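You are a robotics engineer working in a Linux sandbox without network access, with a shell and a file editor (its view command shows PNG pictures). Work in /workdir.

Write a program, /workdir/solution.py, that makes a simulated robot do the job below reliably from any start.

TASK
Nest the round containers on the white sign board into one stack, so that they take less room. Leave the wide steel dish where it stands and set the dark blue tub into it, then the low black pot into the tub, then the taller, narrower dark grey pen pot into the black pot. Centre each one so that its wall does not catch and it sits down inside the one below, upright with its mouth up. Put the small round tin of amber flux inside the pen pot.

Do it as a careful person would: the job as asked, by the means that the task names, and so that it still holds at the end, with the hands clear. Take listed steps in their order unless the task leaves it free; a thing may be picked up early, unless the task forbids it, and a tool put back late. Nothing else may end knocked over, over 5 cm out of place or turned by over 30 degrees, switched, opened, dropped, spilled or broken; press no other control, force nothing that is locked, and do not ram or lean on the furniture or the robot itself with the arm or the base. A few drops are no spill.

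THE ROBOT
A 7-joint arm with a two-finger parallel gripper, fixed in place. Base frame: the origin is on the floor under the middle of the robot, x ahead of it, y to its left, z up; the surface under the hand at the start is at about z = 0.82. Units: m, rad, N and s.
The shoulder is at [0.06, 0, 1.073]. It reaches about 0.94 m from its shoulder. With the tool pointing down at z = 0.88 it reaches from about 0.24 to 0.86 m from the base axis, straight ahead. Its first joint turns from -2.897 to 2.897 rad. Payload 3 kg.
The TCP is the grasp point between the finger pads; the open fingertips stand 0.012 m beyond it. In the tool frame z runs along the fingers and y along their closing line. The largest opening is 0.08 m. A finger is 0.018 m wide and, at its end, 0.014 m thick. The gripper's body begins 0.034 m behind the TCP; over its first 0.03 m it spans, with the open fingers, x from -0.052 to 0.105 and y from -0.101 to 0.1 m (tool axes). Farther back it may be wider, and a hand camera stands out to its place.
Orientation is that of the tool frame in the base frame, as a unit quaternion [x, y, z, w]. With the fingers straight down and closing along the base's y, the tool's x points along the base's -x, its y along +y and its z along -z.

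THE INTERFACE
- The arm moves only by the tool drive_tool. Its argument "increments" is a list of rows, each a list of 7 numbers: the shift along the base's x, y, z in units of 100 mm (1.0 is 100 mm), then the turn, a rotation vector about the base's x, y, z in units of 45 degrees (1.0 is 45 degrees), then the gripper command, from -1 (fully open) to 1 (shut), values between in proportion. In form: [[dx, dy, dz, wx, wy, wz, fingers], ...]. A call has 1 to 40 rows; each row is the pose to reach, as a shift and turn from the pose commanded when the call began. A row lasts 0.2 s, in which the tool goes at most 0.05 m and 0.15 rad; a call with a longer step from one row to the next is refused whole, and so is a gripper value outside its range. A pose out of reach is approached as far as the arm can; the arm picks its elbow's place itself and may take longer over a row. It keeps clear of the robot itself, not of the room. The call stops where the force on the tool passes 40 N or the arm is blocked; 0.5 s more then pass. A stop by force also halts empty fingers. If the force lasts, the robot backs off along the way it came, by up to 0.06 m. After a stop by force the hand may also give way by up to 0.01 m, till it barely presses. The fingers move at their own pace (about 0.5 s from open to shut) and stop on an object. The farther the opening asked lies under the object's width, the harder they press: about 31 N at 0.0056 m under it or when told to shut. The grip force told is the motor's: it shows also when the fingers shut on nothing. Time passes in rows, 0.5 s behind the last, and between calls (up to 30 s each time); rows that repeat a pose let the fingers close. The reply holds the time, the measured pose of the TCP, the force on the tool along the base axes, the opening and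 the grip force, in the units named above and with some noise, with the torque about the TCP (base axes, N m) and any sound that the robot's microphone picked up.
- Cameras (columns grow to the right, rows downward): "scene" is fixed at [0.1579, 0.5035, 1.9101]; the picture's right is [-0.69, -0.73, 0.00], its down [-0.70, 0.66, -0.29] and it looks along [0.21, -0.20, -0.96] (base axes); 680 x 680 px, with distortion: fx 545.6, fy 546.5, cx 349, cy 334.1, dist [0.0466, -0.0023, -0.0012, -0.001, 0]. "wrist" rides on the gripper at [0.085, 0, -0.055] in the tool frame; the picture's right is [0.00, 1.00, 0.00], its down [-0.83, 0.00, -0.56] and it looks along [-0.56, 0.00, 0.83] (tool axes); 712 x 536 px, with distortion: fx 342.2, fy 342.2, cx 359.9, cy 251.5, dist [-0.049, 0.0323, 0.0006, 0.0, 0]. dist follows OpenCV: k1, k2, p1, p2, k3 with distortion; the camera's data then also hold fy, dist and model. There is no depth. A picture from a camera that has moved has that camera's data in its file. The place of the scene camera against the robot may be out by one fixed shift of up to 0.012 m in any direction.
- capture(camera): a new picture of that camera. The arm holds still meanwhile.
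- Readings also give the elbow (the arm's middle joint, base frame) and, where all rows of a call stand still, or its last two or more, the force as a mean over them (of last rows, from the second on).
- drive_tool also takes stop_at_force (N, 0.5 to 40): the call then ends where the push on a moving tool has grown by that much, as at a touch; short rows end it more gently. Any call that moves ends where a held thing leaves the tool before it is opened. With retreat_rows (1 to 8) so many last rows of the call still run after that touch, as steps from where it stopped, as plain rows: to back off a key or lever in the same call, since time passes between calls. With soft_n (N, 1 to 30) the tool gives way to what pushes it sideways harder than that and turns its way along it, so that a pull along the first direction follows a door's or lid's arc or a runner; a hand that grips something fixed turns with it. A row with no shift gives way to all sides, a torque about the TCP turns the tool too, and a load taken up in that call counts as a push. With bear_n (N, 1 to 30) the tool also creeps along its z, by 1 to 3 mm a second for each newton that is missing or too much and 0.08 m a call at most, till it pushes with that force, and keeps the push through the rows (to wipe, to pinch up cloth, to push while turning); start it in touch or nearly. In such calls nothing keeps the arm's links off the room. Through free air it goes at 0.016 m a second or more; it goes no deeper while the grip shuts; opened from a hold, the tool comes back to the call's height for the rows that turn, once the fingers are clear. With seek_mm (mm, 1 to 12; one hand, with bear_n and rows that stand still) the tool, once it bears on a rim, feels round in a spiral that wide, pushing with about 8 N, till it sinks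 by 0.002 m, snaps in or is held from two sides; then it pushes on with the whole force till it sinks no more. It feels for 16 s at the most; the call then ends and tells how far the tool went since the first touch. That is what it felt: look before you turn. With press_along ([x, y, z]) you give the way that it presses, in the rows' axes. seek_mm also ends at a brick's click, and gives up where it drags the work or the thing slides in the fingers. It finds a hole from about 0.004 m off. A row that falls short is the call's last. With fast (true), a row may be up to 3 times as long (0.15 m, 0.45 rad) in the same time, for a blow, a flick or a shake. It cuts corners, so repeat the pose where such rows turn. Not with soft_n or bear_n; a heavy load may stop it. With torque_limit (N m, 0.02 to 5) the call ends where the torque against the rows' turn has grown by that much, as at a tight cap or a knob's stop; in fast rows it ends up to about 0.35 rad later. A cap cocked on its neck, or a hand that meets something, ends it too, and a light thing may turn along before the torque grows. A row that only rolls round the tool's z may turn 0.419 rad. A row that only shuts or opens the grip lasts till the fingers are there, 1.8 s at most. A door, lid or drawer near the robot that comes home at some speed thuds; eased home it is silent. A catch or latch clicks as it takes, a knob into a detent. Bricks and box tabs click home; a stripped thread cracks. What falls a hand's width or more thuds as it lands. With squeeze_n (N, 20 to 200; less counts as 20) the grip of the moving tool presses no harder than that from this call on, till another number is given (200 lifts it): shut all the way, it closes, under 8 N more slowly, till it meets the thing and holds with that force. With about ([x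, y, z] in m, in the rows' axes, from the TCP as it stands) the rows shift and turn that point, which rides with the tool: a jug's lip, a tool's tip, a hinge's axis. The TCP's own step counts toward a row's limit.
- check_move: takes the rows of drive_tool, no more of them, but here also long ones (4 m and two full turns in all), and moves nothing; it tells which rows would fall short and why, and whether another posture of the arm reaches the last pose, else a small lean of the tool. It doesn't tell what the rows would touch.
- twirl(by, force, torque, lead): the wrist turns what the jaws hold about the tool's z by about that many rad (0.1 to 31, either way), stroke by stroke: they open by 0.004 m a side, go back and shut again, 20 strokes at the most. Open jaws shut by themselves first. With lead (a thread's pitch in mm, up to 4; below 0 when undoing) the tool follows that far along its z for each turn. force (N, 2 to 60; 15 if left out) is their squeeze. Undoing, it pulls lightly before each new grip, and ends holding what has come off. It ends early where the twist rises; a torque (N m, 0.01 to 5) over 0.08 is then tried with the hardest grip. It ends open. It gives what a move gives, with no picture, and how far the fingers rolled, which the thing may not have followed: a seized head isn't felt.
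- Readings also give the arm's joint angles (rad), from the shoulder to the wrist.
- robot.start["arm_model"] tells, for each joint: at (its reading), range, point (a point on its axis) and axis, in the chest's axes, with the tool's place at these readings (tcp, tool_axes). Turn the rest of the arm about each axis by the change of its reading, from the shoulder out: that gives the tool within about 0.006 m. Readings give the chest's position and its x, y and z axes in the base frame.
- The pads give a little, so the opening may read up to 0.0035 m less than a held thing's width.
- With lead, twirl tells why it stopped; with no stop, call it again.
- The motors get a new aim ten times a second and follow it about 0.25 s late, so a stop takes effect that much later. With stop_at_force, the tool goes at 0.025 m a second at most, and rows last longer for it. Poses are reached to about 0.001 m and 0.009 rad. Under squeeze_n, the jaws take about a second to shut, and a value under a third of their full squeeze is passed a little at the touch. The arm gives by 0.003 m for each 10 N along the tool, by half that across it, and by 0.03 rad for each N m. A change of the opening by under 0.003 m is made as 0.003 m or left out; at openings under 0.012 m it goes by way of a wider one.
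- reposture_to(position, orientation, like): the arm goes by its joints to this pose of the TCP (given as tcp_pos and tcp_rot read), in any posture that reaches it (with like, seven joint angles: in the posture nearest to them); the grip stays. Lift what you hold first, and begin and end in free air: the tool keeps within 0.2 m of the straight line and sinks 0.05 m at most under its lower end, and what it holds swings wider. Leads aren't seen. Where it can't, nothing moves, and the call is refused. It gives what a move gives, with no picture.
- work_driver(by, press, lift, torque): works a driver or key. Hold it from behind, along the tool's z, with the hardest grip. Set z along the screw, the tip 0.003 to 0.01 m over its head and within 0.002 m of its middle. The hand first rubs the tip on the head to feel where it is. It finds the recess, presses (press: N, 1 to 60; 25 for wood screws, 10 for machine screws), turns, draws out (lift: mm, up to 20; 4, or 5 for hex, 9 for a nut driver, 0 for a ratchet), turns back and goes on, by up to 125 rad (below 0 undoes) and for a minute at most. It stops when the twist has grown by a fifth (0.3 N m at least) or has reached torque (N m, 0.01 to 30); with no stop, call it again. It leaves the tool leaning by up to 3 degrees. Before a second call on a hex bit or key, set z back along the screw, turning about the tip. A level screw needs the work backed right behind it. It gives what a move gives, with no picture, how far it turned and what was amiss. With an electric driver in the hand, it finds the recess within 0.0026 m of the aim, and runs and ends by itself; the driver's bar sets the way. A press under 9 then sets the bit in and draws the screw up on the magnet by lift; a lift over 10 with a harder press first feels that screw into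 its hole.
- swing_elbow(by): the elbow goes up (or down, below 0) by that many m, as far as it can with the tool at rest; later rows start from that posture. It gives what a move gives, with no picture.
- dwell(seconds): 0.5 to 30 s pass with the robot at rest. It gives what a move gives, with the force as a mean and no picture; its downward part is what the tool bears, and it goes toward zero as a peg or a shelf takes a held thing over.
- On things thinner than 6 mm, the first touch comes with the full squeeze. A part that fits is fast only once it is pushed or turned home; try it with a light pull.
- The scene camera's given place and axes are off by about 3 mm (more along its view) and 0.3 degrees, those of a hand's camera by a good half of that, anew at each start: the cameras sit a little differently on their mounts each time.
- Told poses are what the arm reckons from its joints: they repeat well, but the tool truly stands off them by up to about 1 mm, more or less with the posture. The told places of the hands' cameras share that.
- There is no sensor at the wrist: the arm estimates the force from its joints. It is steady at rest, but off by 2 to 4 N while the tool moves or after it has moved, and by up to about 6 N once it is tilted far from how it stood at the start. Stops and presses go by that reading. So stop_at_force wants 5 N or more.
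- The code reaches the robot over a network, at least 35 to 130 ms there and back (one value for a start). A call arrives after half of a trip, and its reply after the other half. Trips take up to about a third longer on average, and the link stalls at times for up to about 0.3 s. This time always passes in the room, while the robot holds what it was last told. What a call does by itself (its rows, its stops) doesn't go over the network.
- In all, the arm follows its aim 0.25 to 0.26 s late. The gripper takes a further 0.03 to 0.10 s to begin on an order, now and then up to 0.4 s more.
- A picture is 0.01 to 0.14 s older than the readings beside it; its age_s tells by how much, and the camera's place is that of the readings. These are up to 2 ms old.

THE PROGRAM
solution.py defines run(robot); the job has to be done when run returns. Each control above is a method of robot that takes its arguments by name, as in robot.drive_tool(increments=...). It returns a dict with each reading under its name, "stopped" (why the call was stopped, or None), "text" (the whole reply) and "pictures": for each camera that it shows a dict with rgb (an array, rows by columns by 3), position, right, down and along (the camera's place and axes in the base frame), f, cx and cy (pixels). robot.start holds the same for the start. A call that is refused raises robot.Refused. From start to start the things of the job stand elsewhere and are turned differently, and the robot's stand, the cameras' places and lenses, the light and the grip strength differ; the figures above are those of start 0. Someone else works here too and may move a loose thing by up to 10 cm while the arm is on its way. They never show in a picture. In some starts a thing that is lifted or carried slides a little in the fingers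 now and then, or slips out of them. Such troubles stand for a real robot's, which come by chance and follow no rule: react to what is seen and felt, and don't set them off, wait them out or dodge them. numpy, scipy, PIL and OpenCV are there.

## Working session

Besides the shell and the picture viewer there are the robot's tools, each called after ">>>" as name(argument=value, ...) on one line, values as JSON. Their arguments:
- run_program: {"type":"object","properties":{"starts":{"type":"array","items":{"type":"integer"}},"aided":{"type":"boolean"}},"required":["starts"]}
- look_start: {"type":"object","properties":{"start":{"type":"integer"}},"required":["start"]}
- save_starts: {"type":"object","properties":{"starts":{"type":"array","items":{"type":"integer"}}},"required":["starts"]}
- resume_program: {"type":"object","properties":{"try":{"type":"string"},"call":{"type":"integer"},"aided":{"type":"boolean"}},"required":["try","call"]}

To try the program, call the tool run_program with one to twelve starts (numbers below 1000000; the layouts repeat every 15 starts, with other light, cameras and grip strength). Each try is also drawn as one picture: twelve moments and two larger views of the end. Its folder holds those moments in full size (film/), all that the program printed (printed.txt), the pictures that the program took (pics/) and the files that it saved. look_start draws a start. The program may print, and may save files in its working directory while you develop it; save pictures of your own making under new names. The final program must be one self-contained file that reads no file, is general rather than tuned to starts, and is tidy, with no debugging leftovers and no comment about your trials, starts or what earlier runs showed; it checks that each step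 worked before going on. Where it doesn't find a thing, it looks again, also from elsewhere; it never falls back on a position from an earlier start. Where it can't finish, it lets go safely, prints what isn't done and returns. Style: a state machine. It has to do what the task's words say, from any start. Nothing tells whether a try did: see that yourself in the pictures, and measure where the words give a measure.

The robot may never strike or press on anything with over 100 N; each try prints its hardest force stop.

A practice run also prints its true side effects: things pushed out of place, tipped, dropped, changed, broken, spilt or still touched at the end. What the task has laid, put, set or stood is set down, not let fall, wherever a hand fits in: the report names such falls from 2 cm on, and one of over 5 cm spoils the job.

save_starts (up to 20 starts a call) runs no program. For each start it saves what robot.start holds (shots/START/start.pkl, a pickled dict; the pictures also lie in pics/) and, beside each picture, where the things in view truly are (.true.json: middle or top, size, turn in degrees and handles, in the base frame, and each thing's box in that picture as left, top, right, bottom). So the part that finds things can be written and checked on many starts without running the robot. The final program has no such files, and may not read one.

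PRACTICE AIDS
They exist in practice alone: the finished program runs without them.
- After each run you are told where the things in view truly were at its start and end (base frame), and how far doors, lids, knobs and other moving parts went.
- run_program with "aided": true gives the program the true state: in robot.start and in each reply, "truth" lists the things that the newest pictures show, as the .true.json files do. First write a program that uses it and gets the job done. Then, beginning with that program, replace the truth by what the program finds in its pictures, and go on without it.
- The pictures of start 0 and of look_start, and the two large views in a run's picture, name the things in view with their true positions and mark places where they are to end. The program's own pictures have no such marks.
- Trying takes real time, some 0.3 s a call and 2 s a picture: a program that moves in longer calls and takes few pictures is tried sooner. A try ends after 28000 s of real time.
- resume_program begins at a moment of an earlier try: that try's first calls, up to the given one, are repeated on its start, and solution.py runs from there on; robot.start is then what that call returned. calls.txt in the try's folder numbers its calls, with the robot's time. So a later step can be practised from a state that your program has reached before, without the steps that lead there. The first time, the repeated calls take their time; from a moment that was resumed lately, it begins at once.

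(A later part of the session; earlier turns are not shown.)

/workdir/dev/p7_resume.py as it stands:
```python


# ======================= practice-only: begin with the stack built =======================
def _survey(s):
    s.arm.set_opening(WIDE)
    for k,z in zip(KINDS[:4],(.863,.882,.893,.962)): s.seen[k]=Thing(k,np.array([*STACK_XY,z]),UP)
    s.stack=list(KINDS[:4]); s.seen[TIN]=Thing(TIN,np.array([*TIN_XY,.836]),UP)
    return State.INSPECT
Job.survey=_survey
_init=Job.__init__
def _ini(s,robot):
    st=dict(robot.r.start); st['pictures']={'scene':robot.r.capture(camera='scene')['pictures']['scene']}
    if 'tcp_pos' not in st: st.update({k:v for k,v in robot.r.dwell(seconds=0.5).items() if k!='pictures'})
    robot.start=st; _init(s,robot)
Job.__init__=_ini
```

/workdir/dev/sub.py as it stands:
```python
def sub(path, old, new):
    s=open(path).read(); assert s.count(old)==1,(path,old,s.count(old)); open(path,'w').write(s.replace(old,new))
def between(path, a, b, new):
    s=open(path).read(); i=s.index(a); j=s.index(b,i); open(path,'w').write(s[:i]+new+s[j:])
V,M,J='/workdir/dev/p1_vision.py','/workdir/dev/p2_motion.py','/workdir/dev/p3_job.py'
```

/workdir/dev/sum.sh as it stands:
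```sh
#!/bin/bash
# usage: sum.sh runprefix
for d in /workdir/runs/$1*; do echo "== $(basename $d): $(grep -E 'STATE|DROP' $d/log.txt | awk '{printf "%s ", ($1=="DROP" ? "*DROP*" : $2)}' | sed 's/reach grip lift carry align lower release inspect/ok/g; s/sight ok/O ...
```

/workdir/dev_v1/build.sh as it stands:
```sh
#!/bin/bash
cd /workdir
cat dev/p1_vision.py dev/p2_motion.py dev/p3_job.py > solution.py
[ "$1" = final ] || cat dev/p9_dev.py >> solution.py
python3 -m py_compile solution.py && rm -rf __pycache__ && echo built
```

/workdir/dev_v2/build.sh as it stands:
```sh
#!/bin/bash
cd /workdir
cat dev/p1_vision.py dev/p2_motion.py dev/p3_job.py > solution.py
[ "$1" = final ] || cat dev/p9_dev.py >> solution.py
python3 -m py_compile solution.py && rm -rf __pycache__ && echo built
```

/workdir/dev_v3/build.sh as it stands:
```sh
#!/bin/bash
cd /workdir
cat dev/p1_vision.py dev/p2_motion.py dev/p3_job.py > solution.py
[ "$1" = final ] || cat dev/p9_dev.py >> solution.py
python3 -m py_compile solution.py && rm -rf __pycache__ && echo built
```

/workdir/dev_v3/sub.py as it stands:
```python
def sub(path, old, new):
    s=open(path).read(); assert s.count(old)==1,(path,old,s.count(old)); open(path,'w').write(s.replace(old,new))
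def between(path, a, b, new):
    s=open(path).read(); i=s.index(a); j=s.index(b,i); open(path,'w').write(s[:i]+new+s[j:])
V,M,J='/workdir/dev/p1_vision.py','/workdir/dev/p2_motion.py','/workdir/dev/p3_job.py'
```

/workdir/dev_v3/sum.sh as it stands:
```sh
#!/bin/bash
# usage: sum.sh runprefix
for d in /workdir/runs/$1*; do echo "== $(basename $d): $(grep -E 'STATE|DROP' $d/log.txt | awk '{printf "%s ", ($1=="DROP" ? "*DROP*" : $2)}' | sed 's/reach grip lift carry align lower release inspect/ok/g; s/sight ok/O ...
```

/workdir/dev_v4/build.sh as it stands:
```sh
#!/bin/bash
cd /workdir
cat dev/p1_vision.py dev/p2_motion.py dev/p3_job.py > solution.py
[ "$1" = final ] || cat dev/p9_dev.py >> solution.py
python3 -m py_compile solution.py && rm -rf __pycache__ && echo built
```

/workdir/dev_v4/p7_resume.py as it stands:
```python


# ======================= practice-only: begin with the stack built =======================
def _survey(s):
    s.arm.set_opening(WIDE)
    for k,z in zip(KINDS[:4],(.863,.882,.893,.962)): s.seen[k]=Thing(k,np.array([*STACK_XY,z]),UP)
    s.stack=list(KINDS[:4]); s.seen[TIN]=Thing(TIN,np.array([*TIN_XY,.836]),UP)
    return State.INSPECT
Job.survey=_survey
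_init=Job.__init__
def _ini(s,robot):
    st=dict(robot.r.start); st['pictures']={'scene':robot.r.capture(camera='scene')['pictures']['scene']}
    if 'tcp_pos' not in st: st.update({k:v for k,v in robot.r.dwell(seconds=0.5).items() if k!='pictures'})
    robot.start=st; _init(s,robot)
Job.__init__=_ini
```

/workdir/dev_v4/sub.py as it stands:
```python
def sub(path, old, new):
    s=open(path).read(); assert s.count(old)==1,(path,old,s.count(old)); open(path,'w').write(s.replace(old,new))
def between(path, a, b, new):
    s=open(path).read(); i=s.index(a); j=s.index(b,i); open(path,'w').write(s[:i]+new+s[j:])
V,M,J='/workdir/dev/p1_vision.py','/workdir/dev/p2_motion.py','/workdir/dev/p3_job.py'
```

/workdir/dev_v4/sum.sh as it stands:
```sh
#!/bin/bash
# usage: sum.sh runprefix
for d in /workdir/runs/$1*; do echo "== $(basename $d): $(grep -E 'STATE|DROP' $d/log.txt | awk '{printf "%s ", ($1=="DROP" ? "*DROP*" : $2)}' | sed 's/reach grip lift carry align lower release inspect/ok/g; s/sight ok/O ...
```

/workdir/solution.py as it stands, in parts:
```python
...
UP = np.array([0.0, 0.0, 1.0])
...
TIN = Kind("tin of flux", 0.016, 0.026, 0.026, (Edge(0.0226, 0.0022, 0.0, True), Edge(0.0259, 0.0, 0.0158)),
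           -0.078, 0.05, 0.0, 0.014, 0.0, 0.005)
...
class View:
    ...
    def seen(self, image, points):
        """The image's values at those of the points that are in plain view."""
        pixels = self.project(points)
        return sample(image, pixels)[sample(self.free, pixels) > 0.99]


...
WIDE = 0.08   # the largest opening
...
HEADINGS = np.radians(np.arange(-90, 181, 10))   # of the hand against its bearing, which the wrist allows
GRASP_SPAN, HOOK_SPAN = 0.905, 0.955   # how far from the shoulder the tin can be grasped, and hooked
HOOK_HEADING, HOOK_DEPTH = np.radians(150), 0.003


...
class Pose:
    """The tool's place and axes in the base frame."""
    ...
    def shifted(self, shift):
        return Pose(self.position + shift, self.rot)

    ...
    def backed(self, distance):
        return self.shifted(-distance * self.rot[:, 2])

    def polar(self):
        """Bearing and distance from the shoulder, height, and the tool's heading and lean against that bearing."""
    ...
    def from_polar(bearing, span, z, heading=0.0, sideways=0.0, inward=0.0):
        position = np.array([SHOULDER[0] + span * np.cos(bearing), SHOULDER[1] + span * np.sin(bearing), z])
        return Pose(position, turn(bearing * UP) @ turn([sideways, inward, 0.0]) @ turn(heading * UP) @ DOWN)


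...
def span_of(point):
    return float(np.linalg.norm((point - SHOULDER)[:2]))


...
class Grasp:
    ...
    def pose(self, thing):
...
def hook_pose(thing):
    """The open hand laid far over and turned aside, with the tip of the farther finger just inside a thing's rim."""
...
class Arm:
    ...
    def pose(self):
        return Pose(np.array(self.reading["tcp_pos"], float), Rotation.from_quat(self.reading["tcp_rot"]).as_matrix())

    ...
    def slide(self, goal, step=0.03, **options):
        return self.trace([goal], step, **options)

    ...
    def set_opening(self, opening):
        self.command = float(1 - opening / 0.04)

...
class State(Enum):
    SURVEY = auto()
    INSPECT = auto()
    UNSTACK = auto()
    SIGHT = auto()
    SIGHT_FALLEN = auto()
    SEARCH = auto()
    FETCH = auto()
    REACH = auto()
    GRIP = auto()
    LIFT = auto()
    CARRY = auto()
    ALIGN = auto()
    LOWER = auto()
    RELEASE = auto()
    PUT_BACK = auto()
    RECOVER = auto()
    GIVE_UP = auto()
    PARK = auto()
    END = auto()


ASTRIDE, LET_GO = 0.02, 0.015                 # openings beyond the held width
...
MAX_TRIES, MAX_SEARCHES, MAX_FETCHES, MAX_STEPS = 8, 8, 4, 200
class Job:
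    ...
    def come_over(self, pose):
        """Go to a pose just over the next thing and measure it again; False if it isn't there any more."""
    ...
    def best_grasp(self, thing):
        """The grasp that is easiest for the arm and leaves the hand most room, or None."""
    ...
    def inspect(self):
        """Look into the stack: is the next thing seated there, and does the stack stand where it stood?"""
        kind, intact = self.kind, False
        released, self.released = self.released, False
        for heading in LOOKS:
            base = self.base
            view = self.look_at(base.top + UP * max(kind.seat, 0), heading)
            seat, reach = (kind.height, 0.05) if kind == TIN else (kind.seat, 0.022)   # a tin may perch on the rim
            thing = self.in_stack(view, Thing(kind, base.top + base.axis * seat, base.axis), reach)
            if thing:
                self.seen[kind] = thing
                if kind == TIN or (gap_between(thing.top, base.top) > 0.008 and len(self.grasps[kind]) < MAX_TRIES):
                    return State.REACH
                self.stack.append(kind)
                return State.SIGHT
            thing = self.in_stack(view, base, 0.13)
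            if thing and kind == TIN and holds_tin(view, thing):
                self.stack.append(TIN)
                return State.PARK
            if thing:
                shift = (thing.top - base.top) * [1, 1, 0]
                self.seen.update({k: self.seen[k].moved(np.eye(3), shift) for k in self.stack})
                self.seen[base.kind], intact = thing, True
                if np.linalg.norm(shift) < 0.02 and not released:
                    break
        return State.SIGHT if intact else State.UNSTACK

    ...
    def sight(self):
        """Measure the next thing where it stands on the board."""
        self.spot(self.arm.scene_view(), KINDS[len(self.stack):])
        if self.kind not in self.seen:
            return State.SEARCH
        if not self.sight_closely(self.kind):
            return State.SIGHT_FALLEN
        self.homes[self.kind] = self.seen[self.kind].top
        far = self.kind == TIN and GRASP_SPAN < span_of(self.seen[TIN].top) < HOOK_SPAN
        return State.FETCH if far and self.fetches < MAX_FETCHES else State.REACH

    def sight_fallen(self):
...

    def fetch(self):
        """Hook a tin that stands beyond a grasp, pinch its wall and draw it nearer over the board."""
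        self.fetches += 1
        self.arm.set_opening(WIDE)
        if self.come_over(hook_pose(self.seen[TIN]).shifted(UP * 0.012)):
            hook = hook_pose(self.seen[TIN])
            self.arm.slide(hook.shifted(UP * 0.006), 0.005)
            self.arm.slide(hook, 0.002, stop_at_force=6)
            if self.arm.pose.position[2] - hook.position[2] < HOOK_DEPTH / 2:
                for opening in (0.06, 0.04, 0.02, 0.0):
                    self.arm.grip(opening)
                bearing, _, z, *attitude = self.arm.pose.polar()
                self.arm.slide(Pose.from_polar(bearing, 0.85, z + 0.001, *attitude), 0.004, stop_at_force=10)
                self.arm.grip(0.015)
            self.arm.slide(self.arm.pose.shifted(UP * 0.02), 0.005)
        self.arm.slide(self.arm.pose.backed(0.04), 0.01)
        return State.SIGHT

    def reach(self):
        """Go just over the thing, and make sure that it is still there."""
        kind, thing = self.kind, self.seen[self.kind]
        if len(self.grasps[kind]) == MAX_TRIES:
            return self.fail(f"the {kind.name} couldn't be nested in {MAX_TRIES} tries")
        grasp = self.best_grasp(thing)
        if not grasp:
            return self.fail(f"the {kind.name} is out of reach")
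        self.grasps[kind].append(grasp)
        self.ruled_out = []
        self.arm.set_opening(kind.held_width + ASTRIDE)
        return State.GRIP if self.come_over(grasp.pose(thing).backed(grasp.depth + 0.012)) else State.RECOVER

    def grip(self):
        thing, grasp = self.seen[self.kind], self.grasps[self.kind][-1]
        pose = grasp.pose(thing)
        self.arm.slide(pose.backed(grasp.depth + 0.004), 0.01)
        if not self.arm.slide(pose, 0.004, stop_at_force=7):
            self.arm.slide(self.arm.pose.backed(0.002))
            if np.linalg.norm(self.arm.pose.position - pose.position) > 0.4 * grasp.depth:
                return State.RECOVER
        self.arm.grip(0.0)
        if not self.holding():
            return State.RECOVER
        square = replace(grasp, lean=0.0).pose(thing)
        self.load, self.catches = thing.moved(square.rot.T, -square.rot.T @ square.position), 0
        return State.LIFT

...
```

```bash
cd /workdir; cat > /tmp/e.py <<'E'
exec(open('/workdir/dev/sub.py').read())
sub(J,'''        far = self.kind == TIN and GRASP_SPAN < span_of(self.seen[TIN].top) < HOOK_SPAN
        return State.FETCH if far and self.fetches < MAX_FETCHES else State.REACH
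''','''        return State.REACH
''')
between(J,'''    def fetch(self):''','''    def reach(self):''','')
sub(J,'''        grasp = self.best_grasp(thing)
''','''        far_out = GRASP_SPAN < span_of(thing.top) < HOOK_SPAN
        if kind == TIN and far_out and thing.tilt < 0.2 and self.fetches < MAX_FETCHES:
            return State.FETCH
        grasp = self.best_grasp(thing)
''')
sub(J,'''    def grip(self):''','''    def fetch(self):
        """Hook a tin that stands too far out for a grasp, pinch its wall and draw it nearer over the board."""
        self.fetches += 1
        self.arm.set_opening(WIDE)
        if self.come_over(hook_pose(self.seen[TIN]).shifted(UP * 0.012)):
            hook = hook_pose(self.seen[TIN])
            self.arm.slide(hook.shifted(UP * 0.006), 0.005)
            self.arm.slide(hook, 0.002, stop_at_force=6)
            if self.arm.pose.position[2] - hook.position[2] < HOOK_DEPTH / 2:
                for opening in (0.06, 0.04, 0.02, 0.0):
                    self.arm.grip(opening)
                if 0.001 < self.arm.opening < 0.008:
                    bearing, _, z, *attitude = self.arm.pose.polar()
                    self.arm.slide(Pose.from_polar(bearing, EASY_SPAN, z + 0.001, *attitude), 0.004, stop_at_force=10)
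                self.arm.grip(max(LET_GO, self.arm.opening + 0.008))
            self.arm.slide(self.arm.pose.shifted(UP * 0.02), 0.005)
        self.arm.slide(self.arm.pose.backed(0.04), 0.01)
        return State.SIGHT

    def grip(self):''')
sub(J,'''    FETCH = auto()
    REACH = auto()
''','''    REACH = auto()
    FETCH = auto()
''')
sub(M,'''GRASP_SPAN, HOOK_SPAN = 0.905, 0.955   # how far from the shoulder the tin can be grasped, and hooked
HOOK_HEADING, HOOK_DEPTH = np.radians(150), 0.003
''','''EASY_SPAN, GRASP_SPAN, HOOK_SPAN = 0.85, 0.905, 0.955   # how far out the tin is taken easily, at all, and hooked
HOOK_HEADING = np.radians(150)   # which gives one finger the longest reach
HOOK_DEPTH = 0.003   # under the tin's rim, and just over its flux
''')
E
python3 /tmp/e.py; dev/build.sh final; awk 'length>120{print FILENAME": "FNR}' solution.py; python3 -m pyflakes solution.py 2>&1 | head; grep -n -i -E "trial|start [0-9]|debug|practice|truth|open\(" solution.py; rm -rf dev_v5; cp -r dev dev_v5
```

```text
built
python3.13: No module named pyflakes
411:        trials = best + lattice(*[np.arange(-count, count + 1) * step] * 3)
412:        rise = np.sum(sample(gradient, pixels(points - trials[:, None])) * normal, -1)
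413:        rise = np.abs(rise.reshape(len(trials), len(lines), -1).mean(2))
415:        best = trials[np.argmax(score)]
```

>>> run_program(starts=[160,161,162,163,164,165,166,167,168,169,170,171])

```text
start 160: the program ran to its end; ended at 162 s after 109 calls; force stops 0; side effects: none; picture: runs/037_start160/film.png
truly, at the start (base frame, m): blue plastic tub middle [0.488, -0.28, 0.843], turned -92.0 degrees; steel parts dish middle [0.407, -0.033, 0.841], turned -156.0 degrees; black scrap pot middle [0.65, -0.25, 0.847], turned -90.0 degrees; pen pot middle [0.338, 0.213, 0.869], turned -6.0 degrees; tin of rosin flux middle [0.819, 0.27, 0.828], turned 80.0 degrees; black smartphone side button middle [0.635, -0.118, 0.825], slid to -0.0 (shut 0.0, open 0.001); black smartphone middle [0.643, -0.073, 0.825], turned -134.0 degrees
truly, at the end (base frame, m): blue plastic tub middle [0.408, -0.035, 0.857], turned -17.0 degrees; steel parts dish middle [0.407, -0.033, 0.841], turned -156.0 degrees; black scrap pot middle [0.407, -0.035, 0.865], turned -149.0 degrees; pen pot middle [0.407, -0.035, 0.912], turned -41.0 degrees; tin of rosin flux middle [0.407, -0.035, 0.875], turned 134.0 degrees; black smartphone middle [0.643, -0.073, 0.825], turned -134.0 degrees; silver foil pouch middle [0.765, -0.038, 0.825]
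truly, parts that move: black smartphone side button slides from 0 (shut) to 1 (open) mm: -0 at the start, -0 to -0 on the way, -0 at the end
Done: the tub, the black pot and the pen pot are nested in the dish, with the tin inside.

start 161: the program ran to its end; ended at 215 s after 136 calls; force stops 0; side effects: none; picture: runs/037_start161/film.png
truly, at the start (base frame, m): blue plastic tub middle [0.435, 0.04, 0.844], turned -127.0 degrees; steel parts dish middle [0.277, 0.213, 0.842], turned 179.0 degrees; black scrap pot middle [0.544, 0.233, 0.847], turned 1.0 degrees; pen pot middle [0.219, 0.673, 0.869], turned 123.0 degrees; tin of rosin flux middle [0.331, 0.806, 0.828], turned -69.0 degrees
truly, at the end (base frame, m): blue plastic tub middle [0.279, 0.213, 0.859], turned -39.0 degrees; steel parts dish middle [0.277, 0.213, 0.842], turned 179.0 degrees; black scrap pot middle [0.279, 0.211, 0.866], turned 103.0 degrees; pen pot middle [0.279, 0.211, 0.913], turned 9.0 degrees; tin of rosin flux middle [0.277, 0.213, 0.876], turned -124.0 degrees; black smartphone side button middle [0.532, 0.437, 0.825], slid to -0.0 (shut 0.0, open 0.001); black smartphone middle [0.506, 0.474, 0.825], turned -89.0 degrees
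truly, parts that move: black smartphone side button slides from 0 (shut) to 1 (open) mm: -0 at the start, -0 to -0 on the way, -0 at the end
Done: the tub, the black pot and the pen pot are nested in the dish, with the tin inside.

start 162: the program ran to its end; ended at 169 s after 110 calls; force stops 0; side effects: none; picture: runs/037_start162/film.png
truly, at the start (base frame, m): blue plastic tub middle [0.518, -0.308, 0.843], turned -173.0 degrees; steel parts dish middle [0.379, -0.073, 0.842], turned 77.0 degrees; black scrap pot middle [0.865, -0.199, 0.847], turned -99.0 degrees; pen pot middle [0.61, 0.3, 0.869], turned 26.0 degrees; tin of rosin flux middle [0.754, 0.207, 0.828], turned -137.0 degrees
truly, at the end (base frame, m): blue plastic tub middle [0.379, -0.074, 0.859], turned -81.0 degrees; steel parts dish middle [0.379, -0.073, 0.842], turned 77.0 degrees; black scrap pot middle [0.38, -0.073, 0.866], turned 147.0 degrees; pen pot middle [0.38, -0.073, 0.913], turned -89.0 degrees; tin of rosin flux middle [0.382, -0.069, 0.876], turned 99.0 degrees; black smartphone middle [0.693, -0.073, 0.825], turned -134.0 degrees
truly, parts that move: black smartphone side button slides from 0 (shut) to 1 (open) mm: -0 at the start, -0 to -0 on the way, -0 at the end
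Done: the tub, the black pot and the pen pot are nested in the dish, with the tin inside.

start 163: the program ran to its end; ended at 174 s after 111 calls; force stops 0; side effects: none; picture: runs/037_start163/film.png
truly, at the start (base frame, m): blue plastic tub middle [0.378, -0.126, 0.844], turned 117.0 degrees; steel parts dish middle [0.329, 0.191, 0.842], turned 121.0 degrees; black scrap pot middle [0.843, -0.012, 0.847], turned 116.0 degrees; pen pot middle [0.498, 0.505, 0.87], turned -85.0 degrees; tin of rosin flux middle [0.822, 0.403, 0.828], turned 8.0 degrees; black smartphone side button middle [0.635, 0.083, 0.825], slid to -0.0 (shut 0.0, open 0.001); blue backing liner middle [0.485, -0.29, 0.829], its own corners [[0.412, -0.279, 0.826], [0.83, -0.154, 0.823], [0.83, -0.154, 0.829], [0.411, -0.283, 0.822]], 99% lying open; self-adhesive light strip middle [0.484, -0.29, 0.829], its own corners [[0.452, -0.295, 0.821], [0.831, -0.155, 0.823], [0.831, -0.155, 0.829], [0.451, -0.299, 0.821]], 98% lying open; black smartphone middle [0.643, 0.127, 0.825], turned -134.0 degrees
truly, at the end (base frame, m): blue plastic tub middle [0.327, 0.192, 0.858], turned -148.0 degrees; steel parts dish middle [0.329, 0.191, 0.842], turned 121.0 degrees; black scrap pot middle [0.327, 0.19, 0.866], turned -135.0 degrees; pen pot middle [0.327, 0.19, 0.913], turned -169.0 degrees; tin of rosin flux middle [0.336, 0.193, 0.876], turned -110.0 degrees; black smartphone middle [0.643, 0.127, 0.825], turned -134.0 degrees; black smartphone side button middle [0.635, 0.083, 0.825], slid to -0.0 (shut 0.0, open 0.001)
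truly, parts that move: black smartphone side button slides from 0 (shut) to 1 (open) mm: -0 at the start, -0 to -0 on the way, -0 at the end
Done: the tub, the black pot and the pen pot are nested in the dish, with the tin inside.

start 164: the program ran to its end; ended at 161 s after 113 calls; force stops 0; side effects: none; picture: runs/037_start164/film.png
truly, at the start (base frame, m): blue plastic tub middle [0.5, 0.09, 0.845], turned -73.0 degrees; steel parts dish middle [0.375, 0.356, 0.841], turned -91.0 degrees; black scrap pot middle [0.674, 0.409, 0.847], turned -21.0 degrees; pen pot middle [0.27, 0.519, 0.87], turned -113.0 degrees; tin of rosin flux middle [0.277, 0.666, 0.828], turned 115.0 degrees
truly, at the end (base frame, m): blue plastic tub middle [0.375, 0.355, 0.857], turned -22.0 degrees; steel parts dish middle [0.375, 0.356, 0.841], turned -91.0 degrees; black scrap pot middle [0.374, 0.353, 0.865], turned -14.0 degrees; pen pot middle [0.375, 0.353, 0.912], turned -134.0 degrees; tin of rosin flux middle [0.371, 0.352, 0.875], turned 123.0 degrees; black smartphone middle [0.542, 0.509, 0.825], turned -89.0 degrees
truly, parts that move: black smartphone side button slides from 0 (shut) to 1 (open) mm: -0 at the start, -0 to -0 on the way, -0 at the end
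Done: the tub, the black pot and the pen pot are nested in the dish, with the tin inside.

start 165: the program ran to its end; ended at 170 s after 105 calls; force stops 0; side effects: none; picture: runs/037_start165/film.png
truly, at the start (base frame, m): blue plastic tub middle [0.636, 0.212, 0.843], turned -45.0 degrees; steel parts dish middle [0.426, 0.118, 0.842], turned 176.0 degrees; black scrap pot middle [0.728, 0.305, 0.847], turned -46.0 degrees; pen pot middle [0.146, 0.61, 0.869], turned -157.0 degrees; tin of rosin flux middle [0.442, 0.759, 0.828], turned 101.0 degrees
truly, at the end (base frame, m): blue plastic tub middle [0.424, 0.117, 0.858], turned -3.0 degrees; steel parts dish middle [0.426, 0.118, 0.842], turned 177.0 degrees; black scrap pot middle [0.423, 0.116, 0.866], turned -28.0 degrees; pen pot middle [0.423, 0.117, 0.912], turned 150.0 degrees; tin of rosin flux middle [0.423, 0.117, 0.875], turned -31.0 degrees; curled blue liner scrap middle [0.689, -0.046, 0.834], its own corners [[0.764, -0.073, 0.837], [0.689, -0.002, 0.829], [0.69, 0.002, 0.827], [0.76, -0.07, 0.837]], 66% lying open
truly, parts that move: black smartphone side button slides from 0 (shut) to 1 (open) mm: -0 at the start, -0 to -0 on the way, -0 at the end
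Done: the tub, the black pot and the pen pot are nested in the dish, with the tin inside.

start 166: the program ran to its end; ended at 203 s after 126 calls; force stops 0; side effects: none; picture: runs/037_start166/film.png
truly, at the start (base frame, m): blue plastic tub middle [0.503, 0.056, 0.844], turned -167.0 degrees; steel parts dish middle [0.263, 0.293, 0.841], turned 151.0 degrees; black scrap pot middle [0.713, 0.382, 0.847], turned -154.0 degrees; pen pot middle [0.402, 0.411, 0.869], turned 109.0 degrees; tin of rosin flux middle [0.41, 0.774, 0.828], turned 89.0 degrees
truly, at the end (base frame, m): blue plastic tub middle [0.26, 0.294, 0.857], turned -93.0 degrees; steel parts dish middle [0.263, 0.293, 0.841], turned 151.0 degrees; black scrap pot middle [0.261, 0.296, 0.865], turned 26.0 degrees; pen pot middle [0.261, 0.296, 0.912], turned 154.0 degrees; tin of rosin flux middle [0.262, 0.296, 0.875], turned -27.0 degrees
truly, parts that move: black smartphone side button slides from 0 (shut) to 1 (open) mm: -0 at the start, -0 to -0 on the way, -0 at the end
Done: the tub, the black pot and the pen pot are nested in the dish, with the tin inside.

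start 167: the program ran to its end; ended at 165 s after 104 calls; force stops 0; side effects: none; picture: runs/037_start167/film.png
truly, at the start (base frame, m): blue plastic tub middle [0.54, 0.106, 0.845], turned 46.0 degrees; steel parts dish middle [0.349, 0.228, 0.842], turned -156.0 degrees; black scrap pot middle [0.735, 0.389, 0.847], turned -34.0 degrees; pen pot middle [0.213, 0.536, 0.87], turned -170.0 degrees; tin of rosin flux middle [0.239, 0.704, 0.828], turned -59.0 degrees; curled blue liner scrap middle [0.653, -0.01, 0.834], its own corners [[0.728, -0.038, 0.837], [0.653, 0.033, 0.829], [0.655, 0.037, 0.827], [0.724, -0.034, 0.837]], 66% lying open
truly, at the end (base frame, m): blue plastic tub middle [0.35, 0.226, 0.859], turned 102.0 degrees; steel parts dish middle [0.349, 0.228, 0.842], turned -156.0 degrees; black scrap pot middle [0.353, 0.227, 0.866], turned 35.0 degrees; pen pot middle [0.353, 0.227, 0.913], turned -172.0 degrees; tin of rosin flux middle [0.352, 0.228, 0.876], turned -51.0 degrees; black smartphone side button middle [0.567, 0.472, 0.825], slid to -0.0 (shut 0.0, open 0.001)
truly, parts that move: black smartphone side button slides from 0 (shut) to 1 (open) mm: -0 at the start, -0 to -0 on the way, -0 at the end
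Done: the tub, the black pot and the pen pot are nested in the dish, with the tin inside.

start 168: the program ran to its end; ended at 178 s after 114 calls; force stops 0; side effects: none; picture: runs/037_start168/film.png
truly, at the start (base frame, m): blue plastic tub middle [0.53, 0.207, 0.843], turned -121.0 degrees; steel parts dish middle [0.334, 0.337, 0.841], turned -137.0 degrees; black scrap pot middle [0.761, 0.535, 0.847], turned -139.0 degrees; pen pot middle [0.207, 0.566, 0.87], turned -177.0 degrees; tin of rosin flux middle [0.414, 0.762, 0.828], turned -65.0 degrees
truly, at the end (base frame, m): blue plastic tub middle [0.333, 0.337, 0.857], turned -69.0 degrees; steel parts dish middle [0.334, 0.337, 0.841], turned -137.0 degrees; black scrap pot middle [0.331, 0.337, 0.865], turned -77.0 degrees; pen pot middle [0.331, 0.337, 0.912], turned 156.0 degrees; tin of rosin flux middle [0.33, 0.337, 0.875], turned -95.0 degrees; black smartphone middle [0.506, 0.474, 0.825], turned -89.0 degrees; black smartphone side button middle [0.532, 0.437, 0.825], slid to -0.0 (shut 0.0, open 0.001)
truly, parts that move: black smartphone side button slides from 0 (shut) to 1 (open) mm: -0 at the start, -0 to -0 on the way, -0 at the end
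Done: the tub, the black pot and the pen pot are nested in the dish, with the tin inside.

start 169: the program ran to its end; ended at 190 s after 123 calls; force stops 0; side effects: none; picture: runs/037_start169/film.png
truly, at the start (base frame, m): blue plastic tub middle [0.616, 0.355, 0.844], turned 49.0 degrees; steel parts dish middle [0.324, 0.415, 0.842], turned 21.0 degrees; black scrap pot middle [0.51, 0.536, 0.847], turned 63.0 degrees; pen pot middle [0.138, 0.573, 0.869], turned 70.0 degrees; tin of rosin flux middle [-0.007, 0.865, 0.828], turned -101.0 degrees
truly, at the end (base frame, m): blue plastic tub middle [0.326, 0.413, 0.858], turned 87.0 degrees; steel parts dish middle [0.324, 0.415, 0.842], turned 21.0 degrees; black scrap pot middle [0.328, 0.413, 0.866], turned 69.0 degrees; pen pot middle [0.329, 0.413, 0.912], turned 45.0 degrees; tin of rosin flux middle [0.331, 0.413, 0.875], turned 144.0 degrees; black smartphone middle [0.323, 0.693, 0.825], turned -44.0 degrees
truly, parts that move: black smartphone side button slides from 0 (shut) to 1 (open) mm: -0 at the start, -0 to -0 on the way, -0 at the end
Done: the tub, the black pot and the pen pot are nested in the dish, with the tin inside.

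start 170: the program ran to its end; ended at 147 s after 102 calls; force stops 0; side effects: none; picture: runs/037_start170/film.png
truly, at the start (base frame, m): blue plastic tub middle [0.364, 0.326, 0.843], turned -101.0 degrees; steel parts dish middle [0.182, 0.5, 0.842], turned 76.0 degrees; black scrap pot middle [0.663, 0.585, 0.847], turned -140.0 degrees; pen pot middle [0.07, 0.695, 0.87], turned 96.0 degrees; tin of rosin flux middle [0.325, 0.767, 0.828], turned 71.0 degrees; blue backing liner middle [0.619, 0.138, 0.829], its own corners [[0.559, 0.094, 0.826], [0.767, 0.478, 0.823], [0.767, 0.478, 0.829], [0.561, 0.091, 0.822]], 99% lying open; self-adhesive light strip middle [0.618, 0.137, 0.829], its own corners [[0.599, 0.112, 0.821], [0.767, 0.478, 0.823], [0.767, 0.478, 0.829], [0.601, 0.107, 0.821]], 98% lying open; curled blue liner scrap middle [0.547, 0.025, 0.834], its own corners [[0.622, -0.003, 0.837], [0.547, 0.068, 0.829], [0.549, 0.073, 0.827], [0.618, 0.001, 0.837]], 66% lying open
truly, at the end (base frame, m): blue plastic tub middle [0.183, 0.5, 0.858], turned -68.0 degrees; steel parts dish middle [0.182, 0.5, 0.842], turned 76.0 degrees; black scrap pot middle [0.182, 0.504, 0.866], turned -81.0 degrees; pen pot middle [0.182, 0.504, 0.912], turned 83.0 degrees; tin of rosin flux middle [0.182, 0.5, 0.875], turned 88.0 degrees; black smartphone middle [0.436, 0.544, 0.825], turned -89.0 degrees; black smartphone side button middle [0.461, 0.507, 0.825], slid to -0.0 (shut 0.0, open 0.001)
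truly, parts that move: black smartphone side button slides from 0 (shut) to 1 (open) mm: -0 at the start, -0 to -0 on the way, -0 at the end
Done: the tub, the black pot and the pen pot are nested in the dish, with the tin inside.

start 171: the program ran to its end; ended at 163 s after 104 calls; force stops 0; side effects: none; picture: runs/037_start171/film.png
truly, at the start (base frame, m): blue plastic tub middle [0.629, 0.036, 0.844], turned -104.0 degrees; steel parts dish middle [0.386, 0.356, 0.841], turned 153.0 degrees; black scrap pot middle [0.784, 0.293, 0.847], turned 38.0 degrees; pen pot middle [0.259, 0.263, 0.869], turned -52.0 degrees; tin of rosin flux middle [0.446, 0.763, 0.828], turned -180.0 degrees
truly, at the end (base frame, m): blue plastic tub middle [0.387, 0.356, 0.857], turned -120.0 degrees; steel parts dish middle [0.386, 0.356, 0.841], turned 153.0 degrees; black scrap pot middle [0.388, 0.355, 0.865], turned 124.0 degrees; pen pot middle [0.387, 0.355, 0.912], turned -13.0 degrees; tin of rosin flux middle [0.385, 0.358, 0.875], turned 76.0 degrees; black smartphone middle [0.613, 0.438, 0.825], turned -89.0 degrees
truly, parts that move: black smartphone side button slides from 0 (shut) to 1 (open) mm: -0 at the start, -0 to -0 on the way, -0 at the end
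Done: the tub, the black pot and the pen pot are nested in the dish, with the tin inside.
```

```bash
cd /workdir; cmp solution.py runs/037_start171/solution.py && echo same; ls runs/037_start161/pics | head -5; for s in 160 161 162 163 164 165 166 167 168 169 170 171; do echo -n "$s: $(ls runs/037_start$s/pics | grep -c 'scene.*png') scene, $(ls runs/037_start$s/pics | grep -c 'wrist.*png') wrist; "; grep -c swing runs/037_start$s/calls.txt; done; head -3 runs/037_start161/calls.txt
```

```text
same
000_scene.json
000_scene.png
000_wrist.json
000_wrist.png
004_wrist.json
160: 7 scene, 28 wrist; 3
161: 7 scene, 32 wrist; 10
162: 7 scene, 29 wrist; 3
163: 7 scene, 27 wrist; 8
164: 6 scene, 29 wrist; 2
165: 5 scene, 26 wrist; 5
166: 6 scene, 30 wrist; 9
167: 5 scene, 26 wrist; 4
168: 6 scene, 29 wrist; 3
169: 6 scene, 30 wrist; 6
170: 5 scene, 26 wrist; 2
171: 5 scene, 26 wrist; 3
1 5.5 s drive_tool
2 6.5 s swing_elbow
3 6.6 s capture
```

View /workdir/runs/037_start161/film.png

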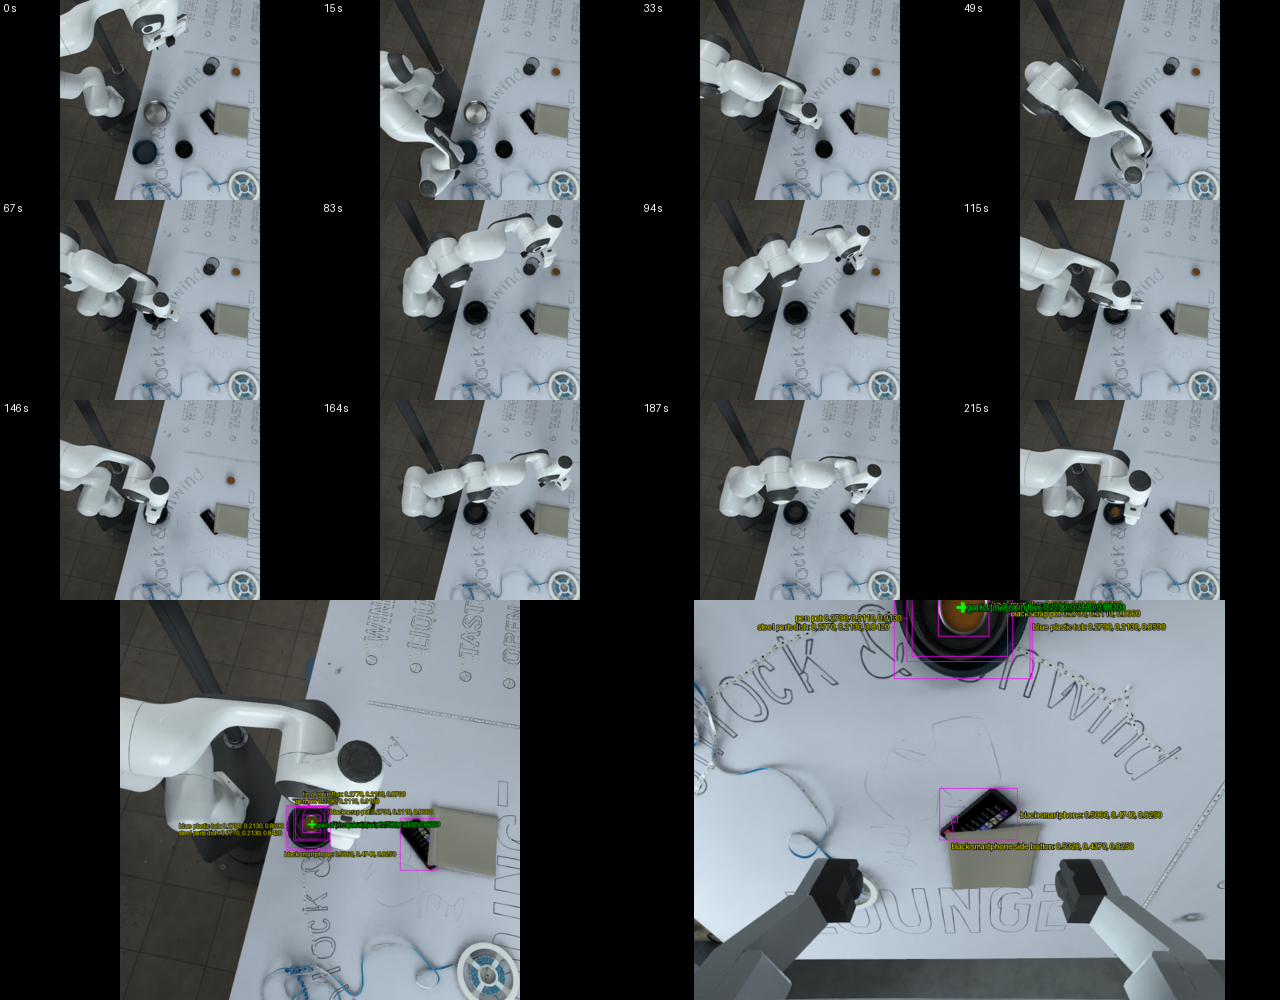

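View /workdir/runs/037_start166/film.png

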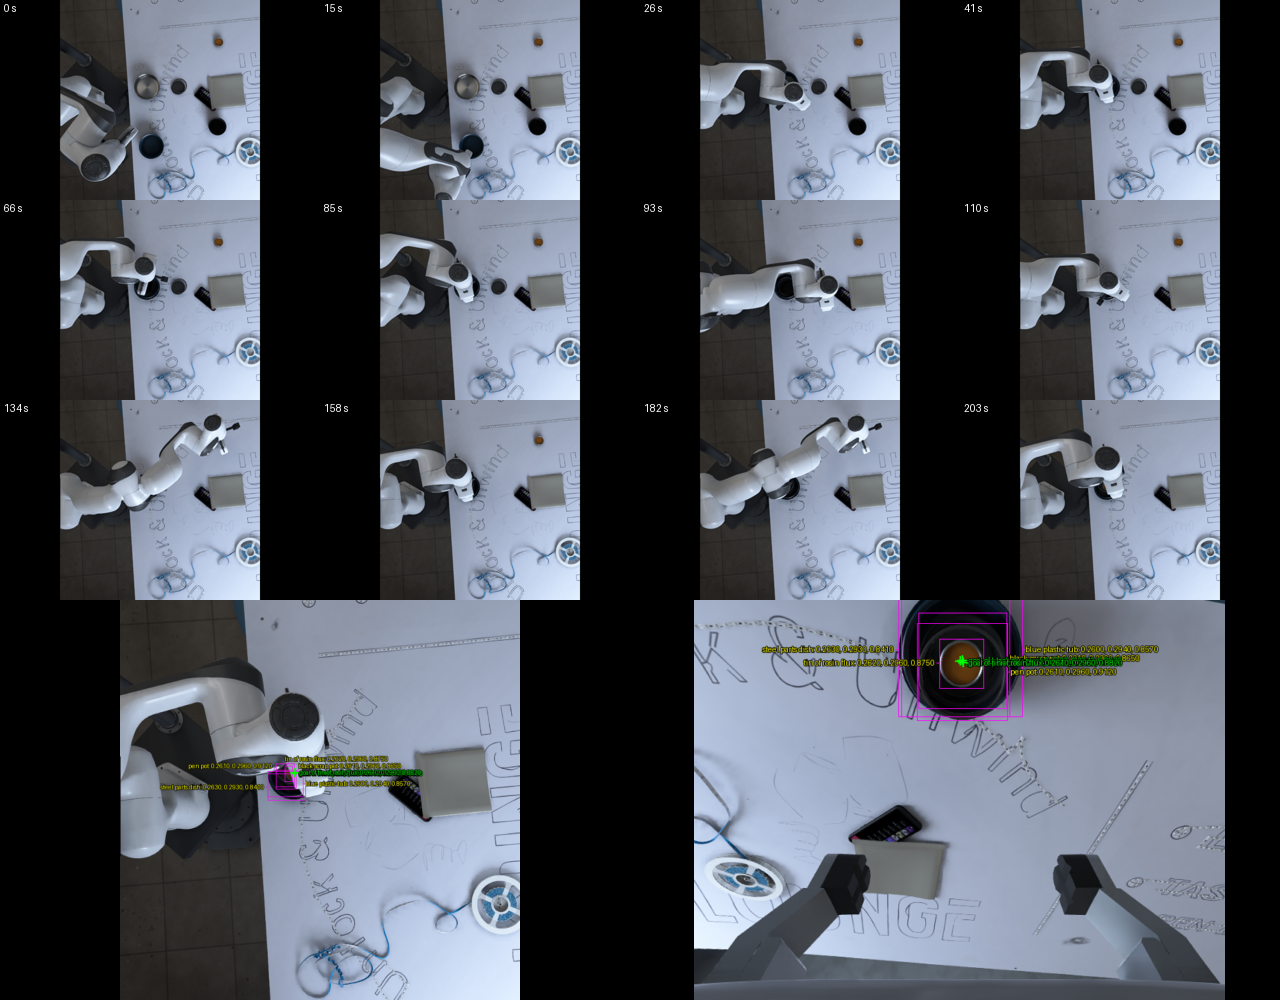

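```bash
cd /workdir; python3 - <<'E'
import glob,cv2,numpy as np
rows=[]
for s in (161,166,169):
    fs=sorted(glob.glob(f'runs/037_start{s}/pics/*_wrist.png'))[-12:]
    ims=[]
    for f in fs:
        im=cv2.resize(cv2.imread(f),(240,180),interpolation=cv2.INTER_AREA); cv2.putText(im,f"{s}:{f.split('/')[-1][:3]}",(3,14),0,0.5,(0,255,255),1); ims.append(im)
    rows+= [np.hstack(ims[:6]),np.hstack(ims[6:])]
cv2.imwrite('pics/r037_tin.png',np.vstack(rows))
E
dev/build.sh; echo "STACK_XY=(.266,.289); TIN_XY=(.447,.862)" >> solution.py; cat dev/p7_resume.py >> solution.py
```

```text
built
```

View /workdir/pics/r037_tin.png

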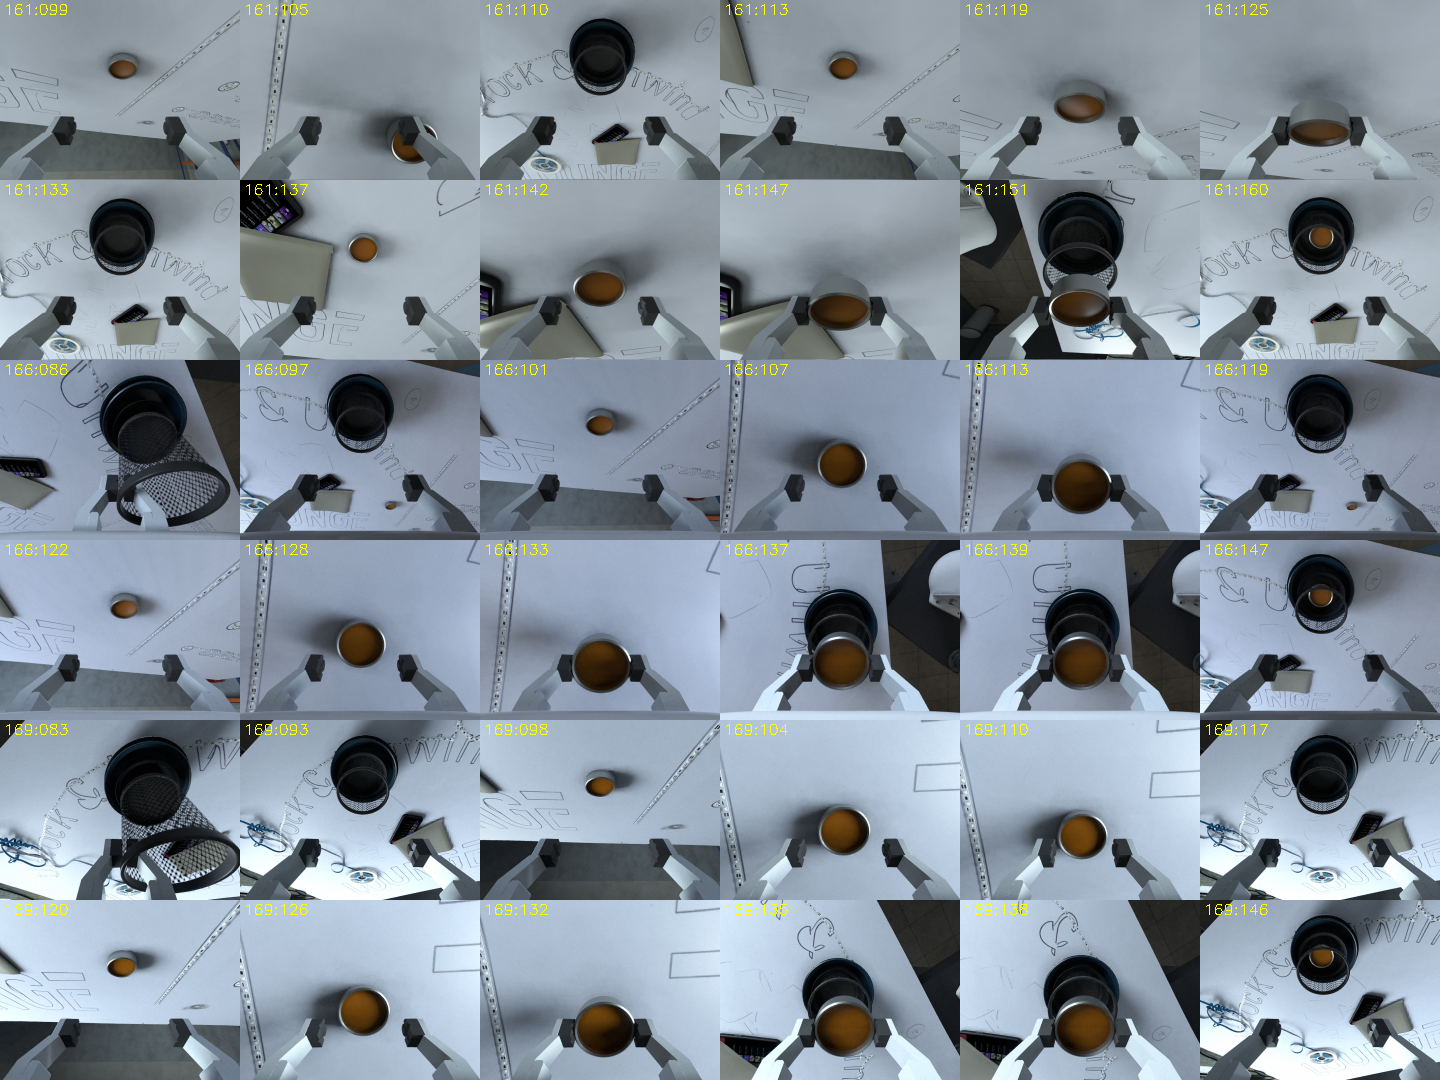

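>>> resume_program(try="034_start151", call=116)

```text
start 151: the program ran to its end; ended at 300 s after 69 calls; force stops 0; side effects: none; picture: runs/038_start151/film.png
truly, at the start (base frame, m): blue plastic tub middle [0.503, 0.056, 0.844], turned -167.0 degrees; steel parts dish middle [0.263, 0.293, 0.841], turned 151.0 degrees; black scrap pot middle [0.713, 0.382, 0.847], turned -154.0 degrees; pen pot middle [0.402, 0.411, 0.869], turned 109.0 degrees; tin of rosin flux middle [0.41, 0.774, 0.828], turned 89.0 degrees; curled blue liner scrap middle [0.689, -0.046, 0.834], its own corners [[0.764, -0.073, 0.837], [0.689, -0.002, 0.829], [0.69, 0.002, 0.827], [0.76, -0.07, 0.837]], 66% lying open
truly, at the end (base frame, m): blue plastic tub middle [0.265, 0.291, 0.857], turned -77.0 degrees; steel parts dish middle [0.263, 0.293, 0.841], turned 152.0 degrees; black scrap pot middle [0.266, 0.289, 0.865], turned -94.0 degrees; pen pot middle [0.266, 0.289, 0.912], turned 153.0 degrees; tin of rosin flux middle [0.268, 0.288, 0.875], turned -4.0 degrees
truly, parts that move: black smartphone side button slides from 0 (shut) to 1 (open) mm: -0 at the start, -0 to -0 on the way, -0 at the end
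Done: the tub, the black pot and the pen pot are nested in the dish, with the tin inside.
```

```bash
cd /workdir; dev/build.sh final; cmp solution.py runs/037_start171/solution.py && echo final-restored; dev/sum.sh 038; python3 - <<'E'
import cv2,numpy as np
g=lambda s,n: cv2.imread(f'runs/037_start{s}/pics/{n:03d}_wrist.png')[230:536,150:570]
cv2.imwrite('pics/r037_lift.png',np.vstack([np.hstack([g(169,104),g(169,110),g(169,132)]),np.hstack([g(166,107),g(166,113),g(166,133)])]))
E
sed -n 84,104p runs/037_start169/calls.txt | tr '\n' ';'
```

```text
built
final-restored
== 038_start151: inspect sight reach fetch sight .. rec OK park 
  STOP stopped in row 2: the held thing left the tool; the commanded pose is now the measured one
84 122.9 s drive_tool;85 124.0 s drive_tool;86 124.1 s capture;87 125.1 s drive_tool;88 126.7 s drive_tool;89 128.0 s drive_tool;90 129.4 s drive_tool;91 129.4 s capture;92 132.0 s drive_tool;93 133.5 s drive_tool;94 135.1 s drive_tool;95 142.5 s drive_tool;96 142.5 s capture;97 144.0 s capture;98 148.8 s drive_tool;99 148.8 s capture;100 157.3 s drive_tool;101 158.4 s swing_elbow;102 159.3 s drive_tool;103 160.5 s drive_tool;104 160.5 s capture;
```

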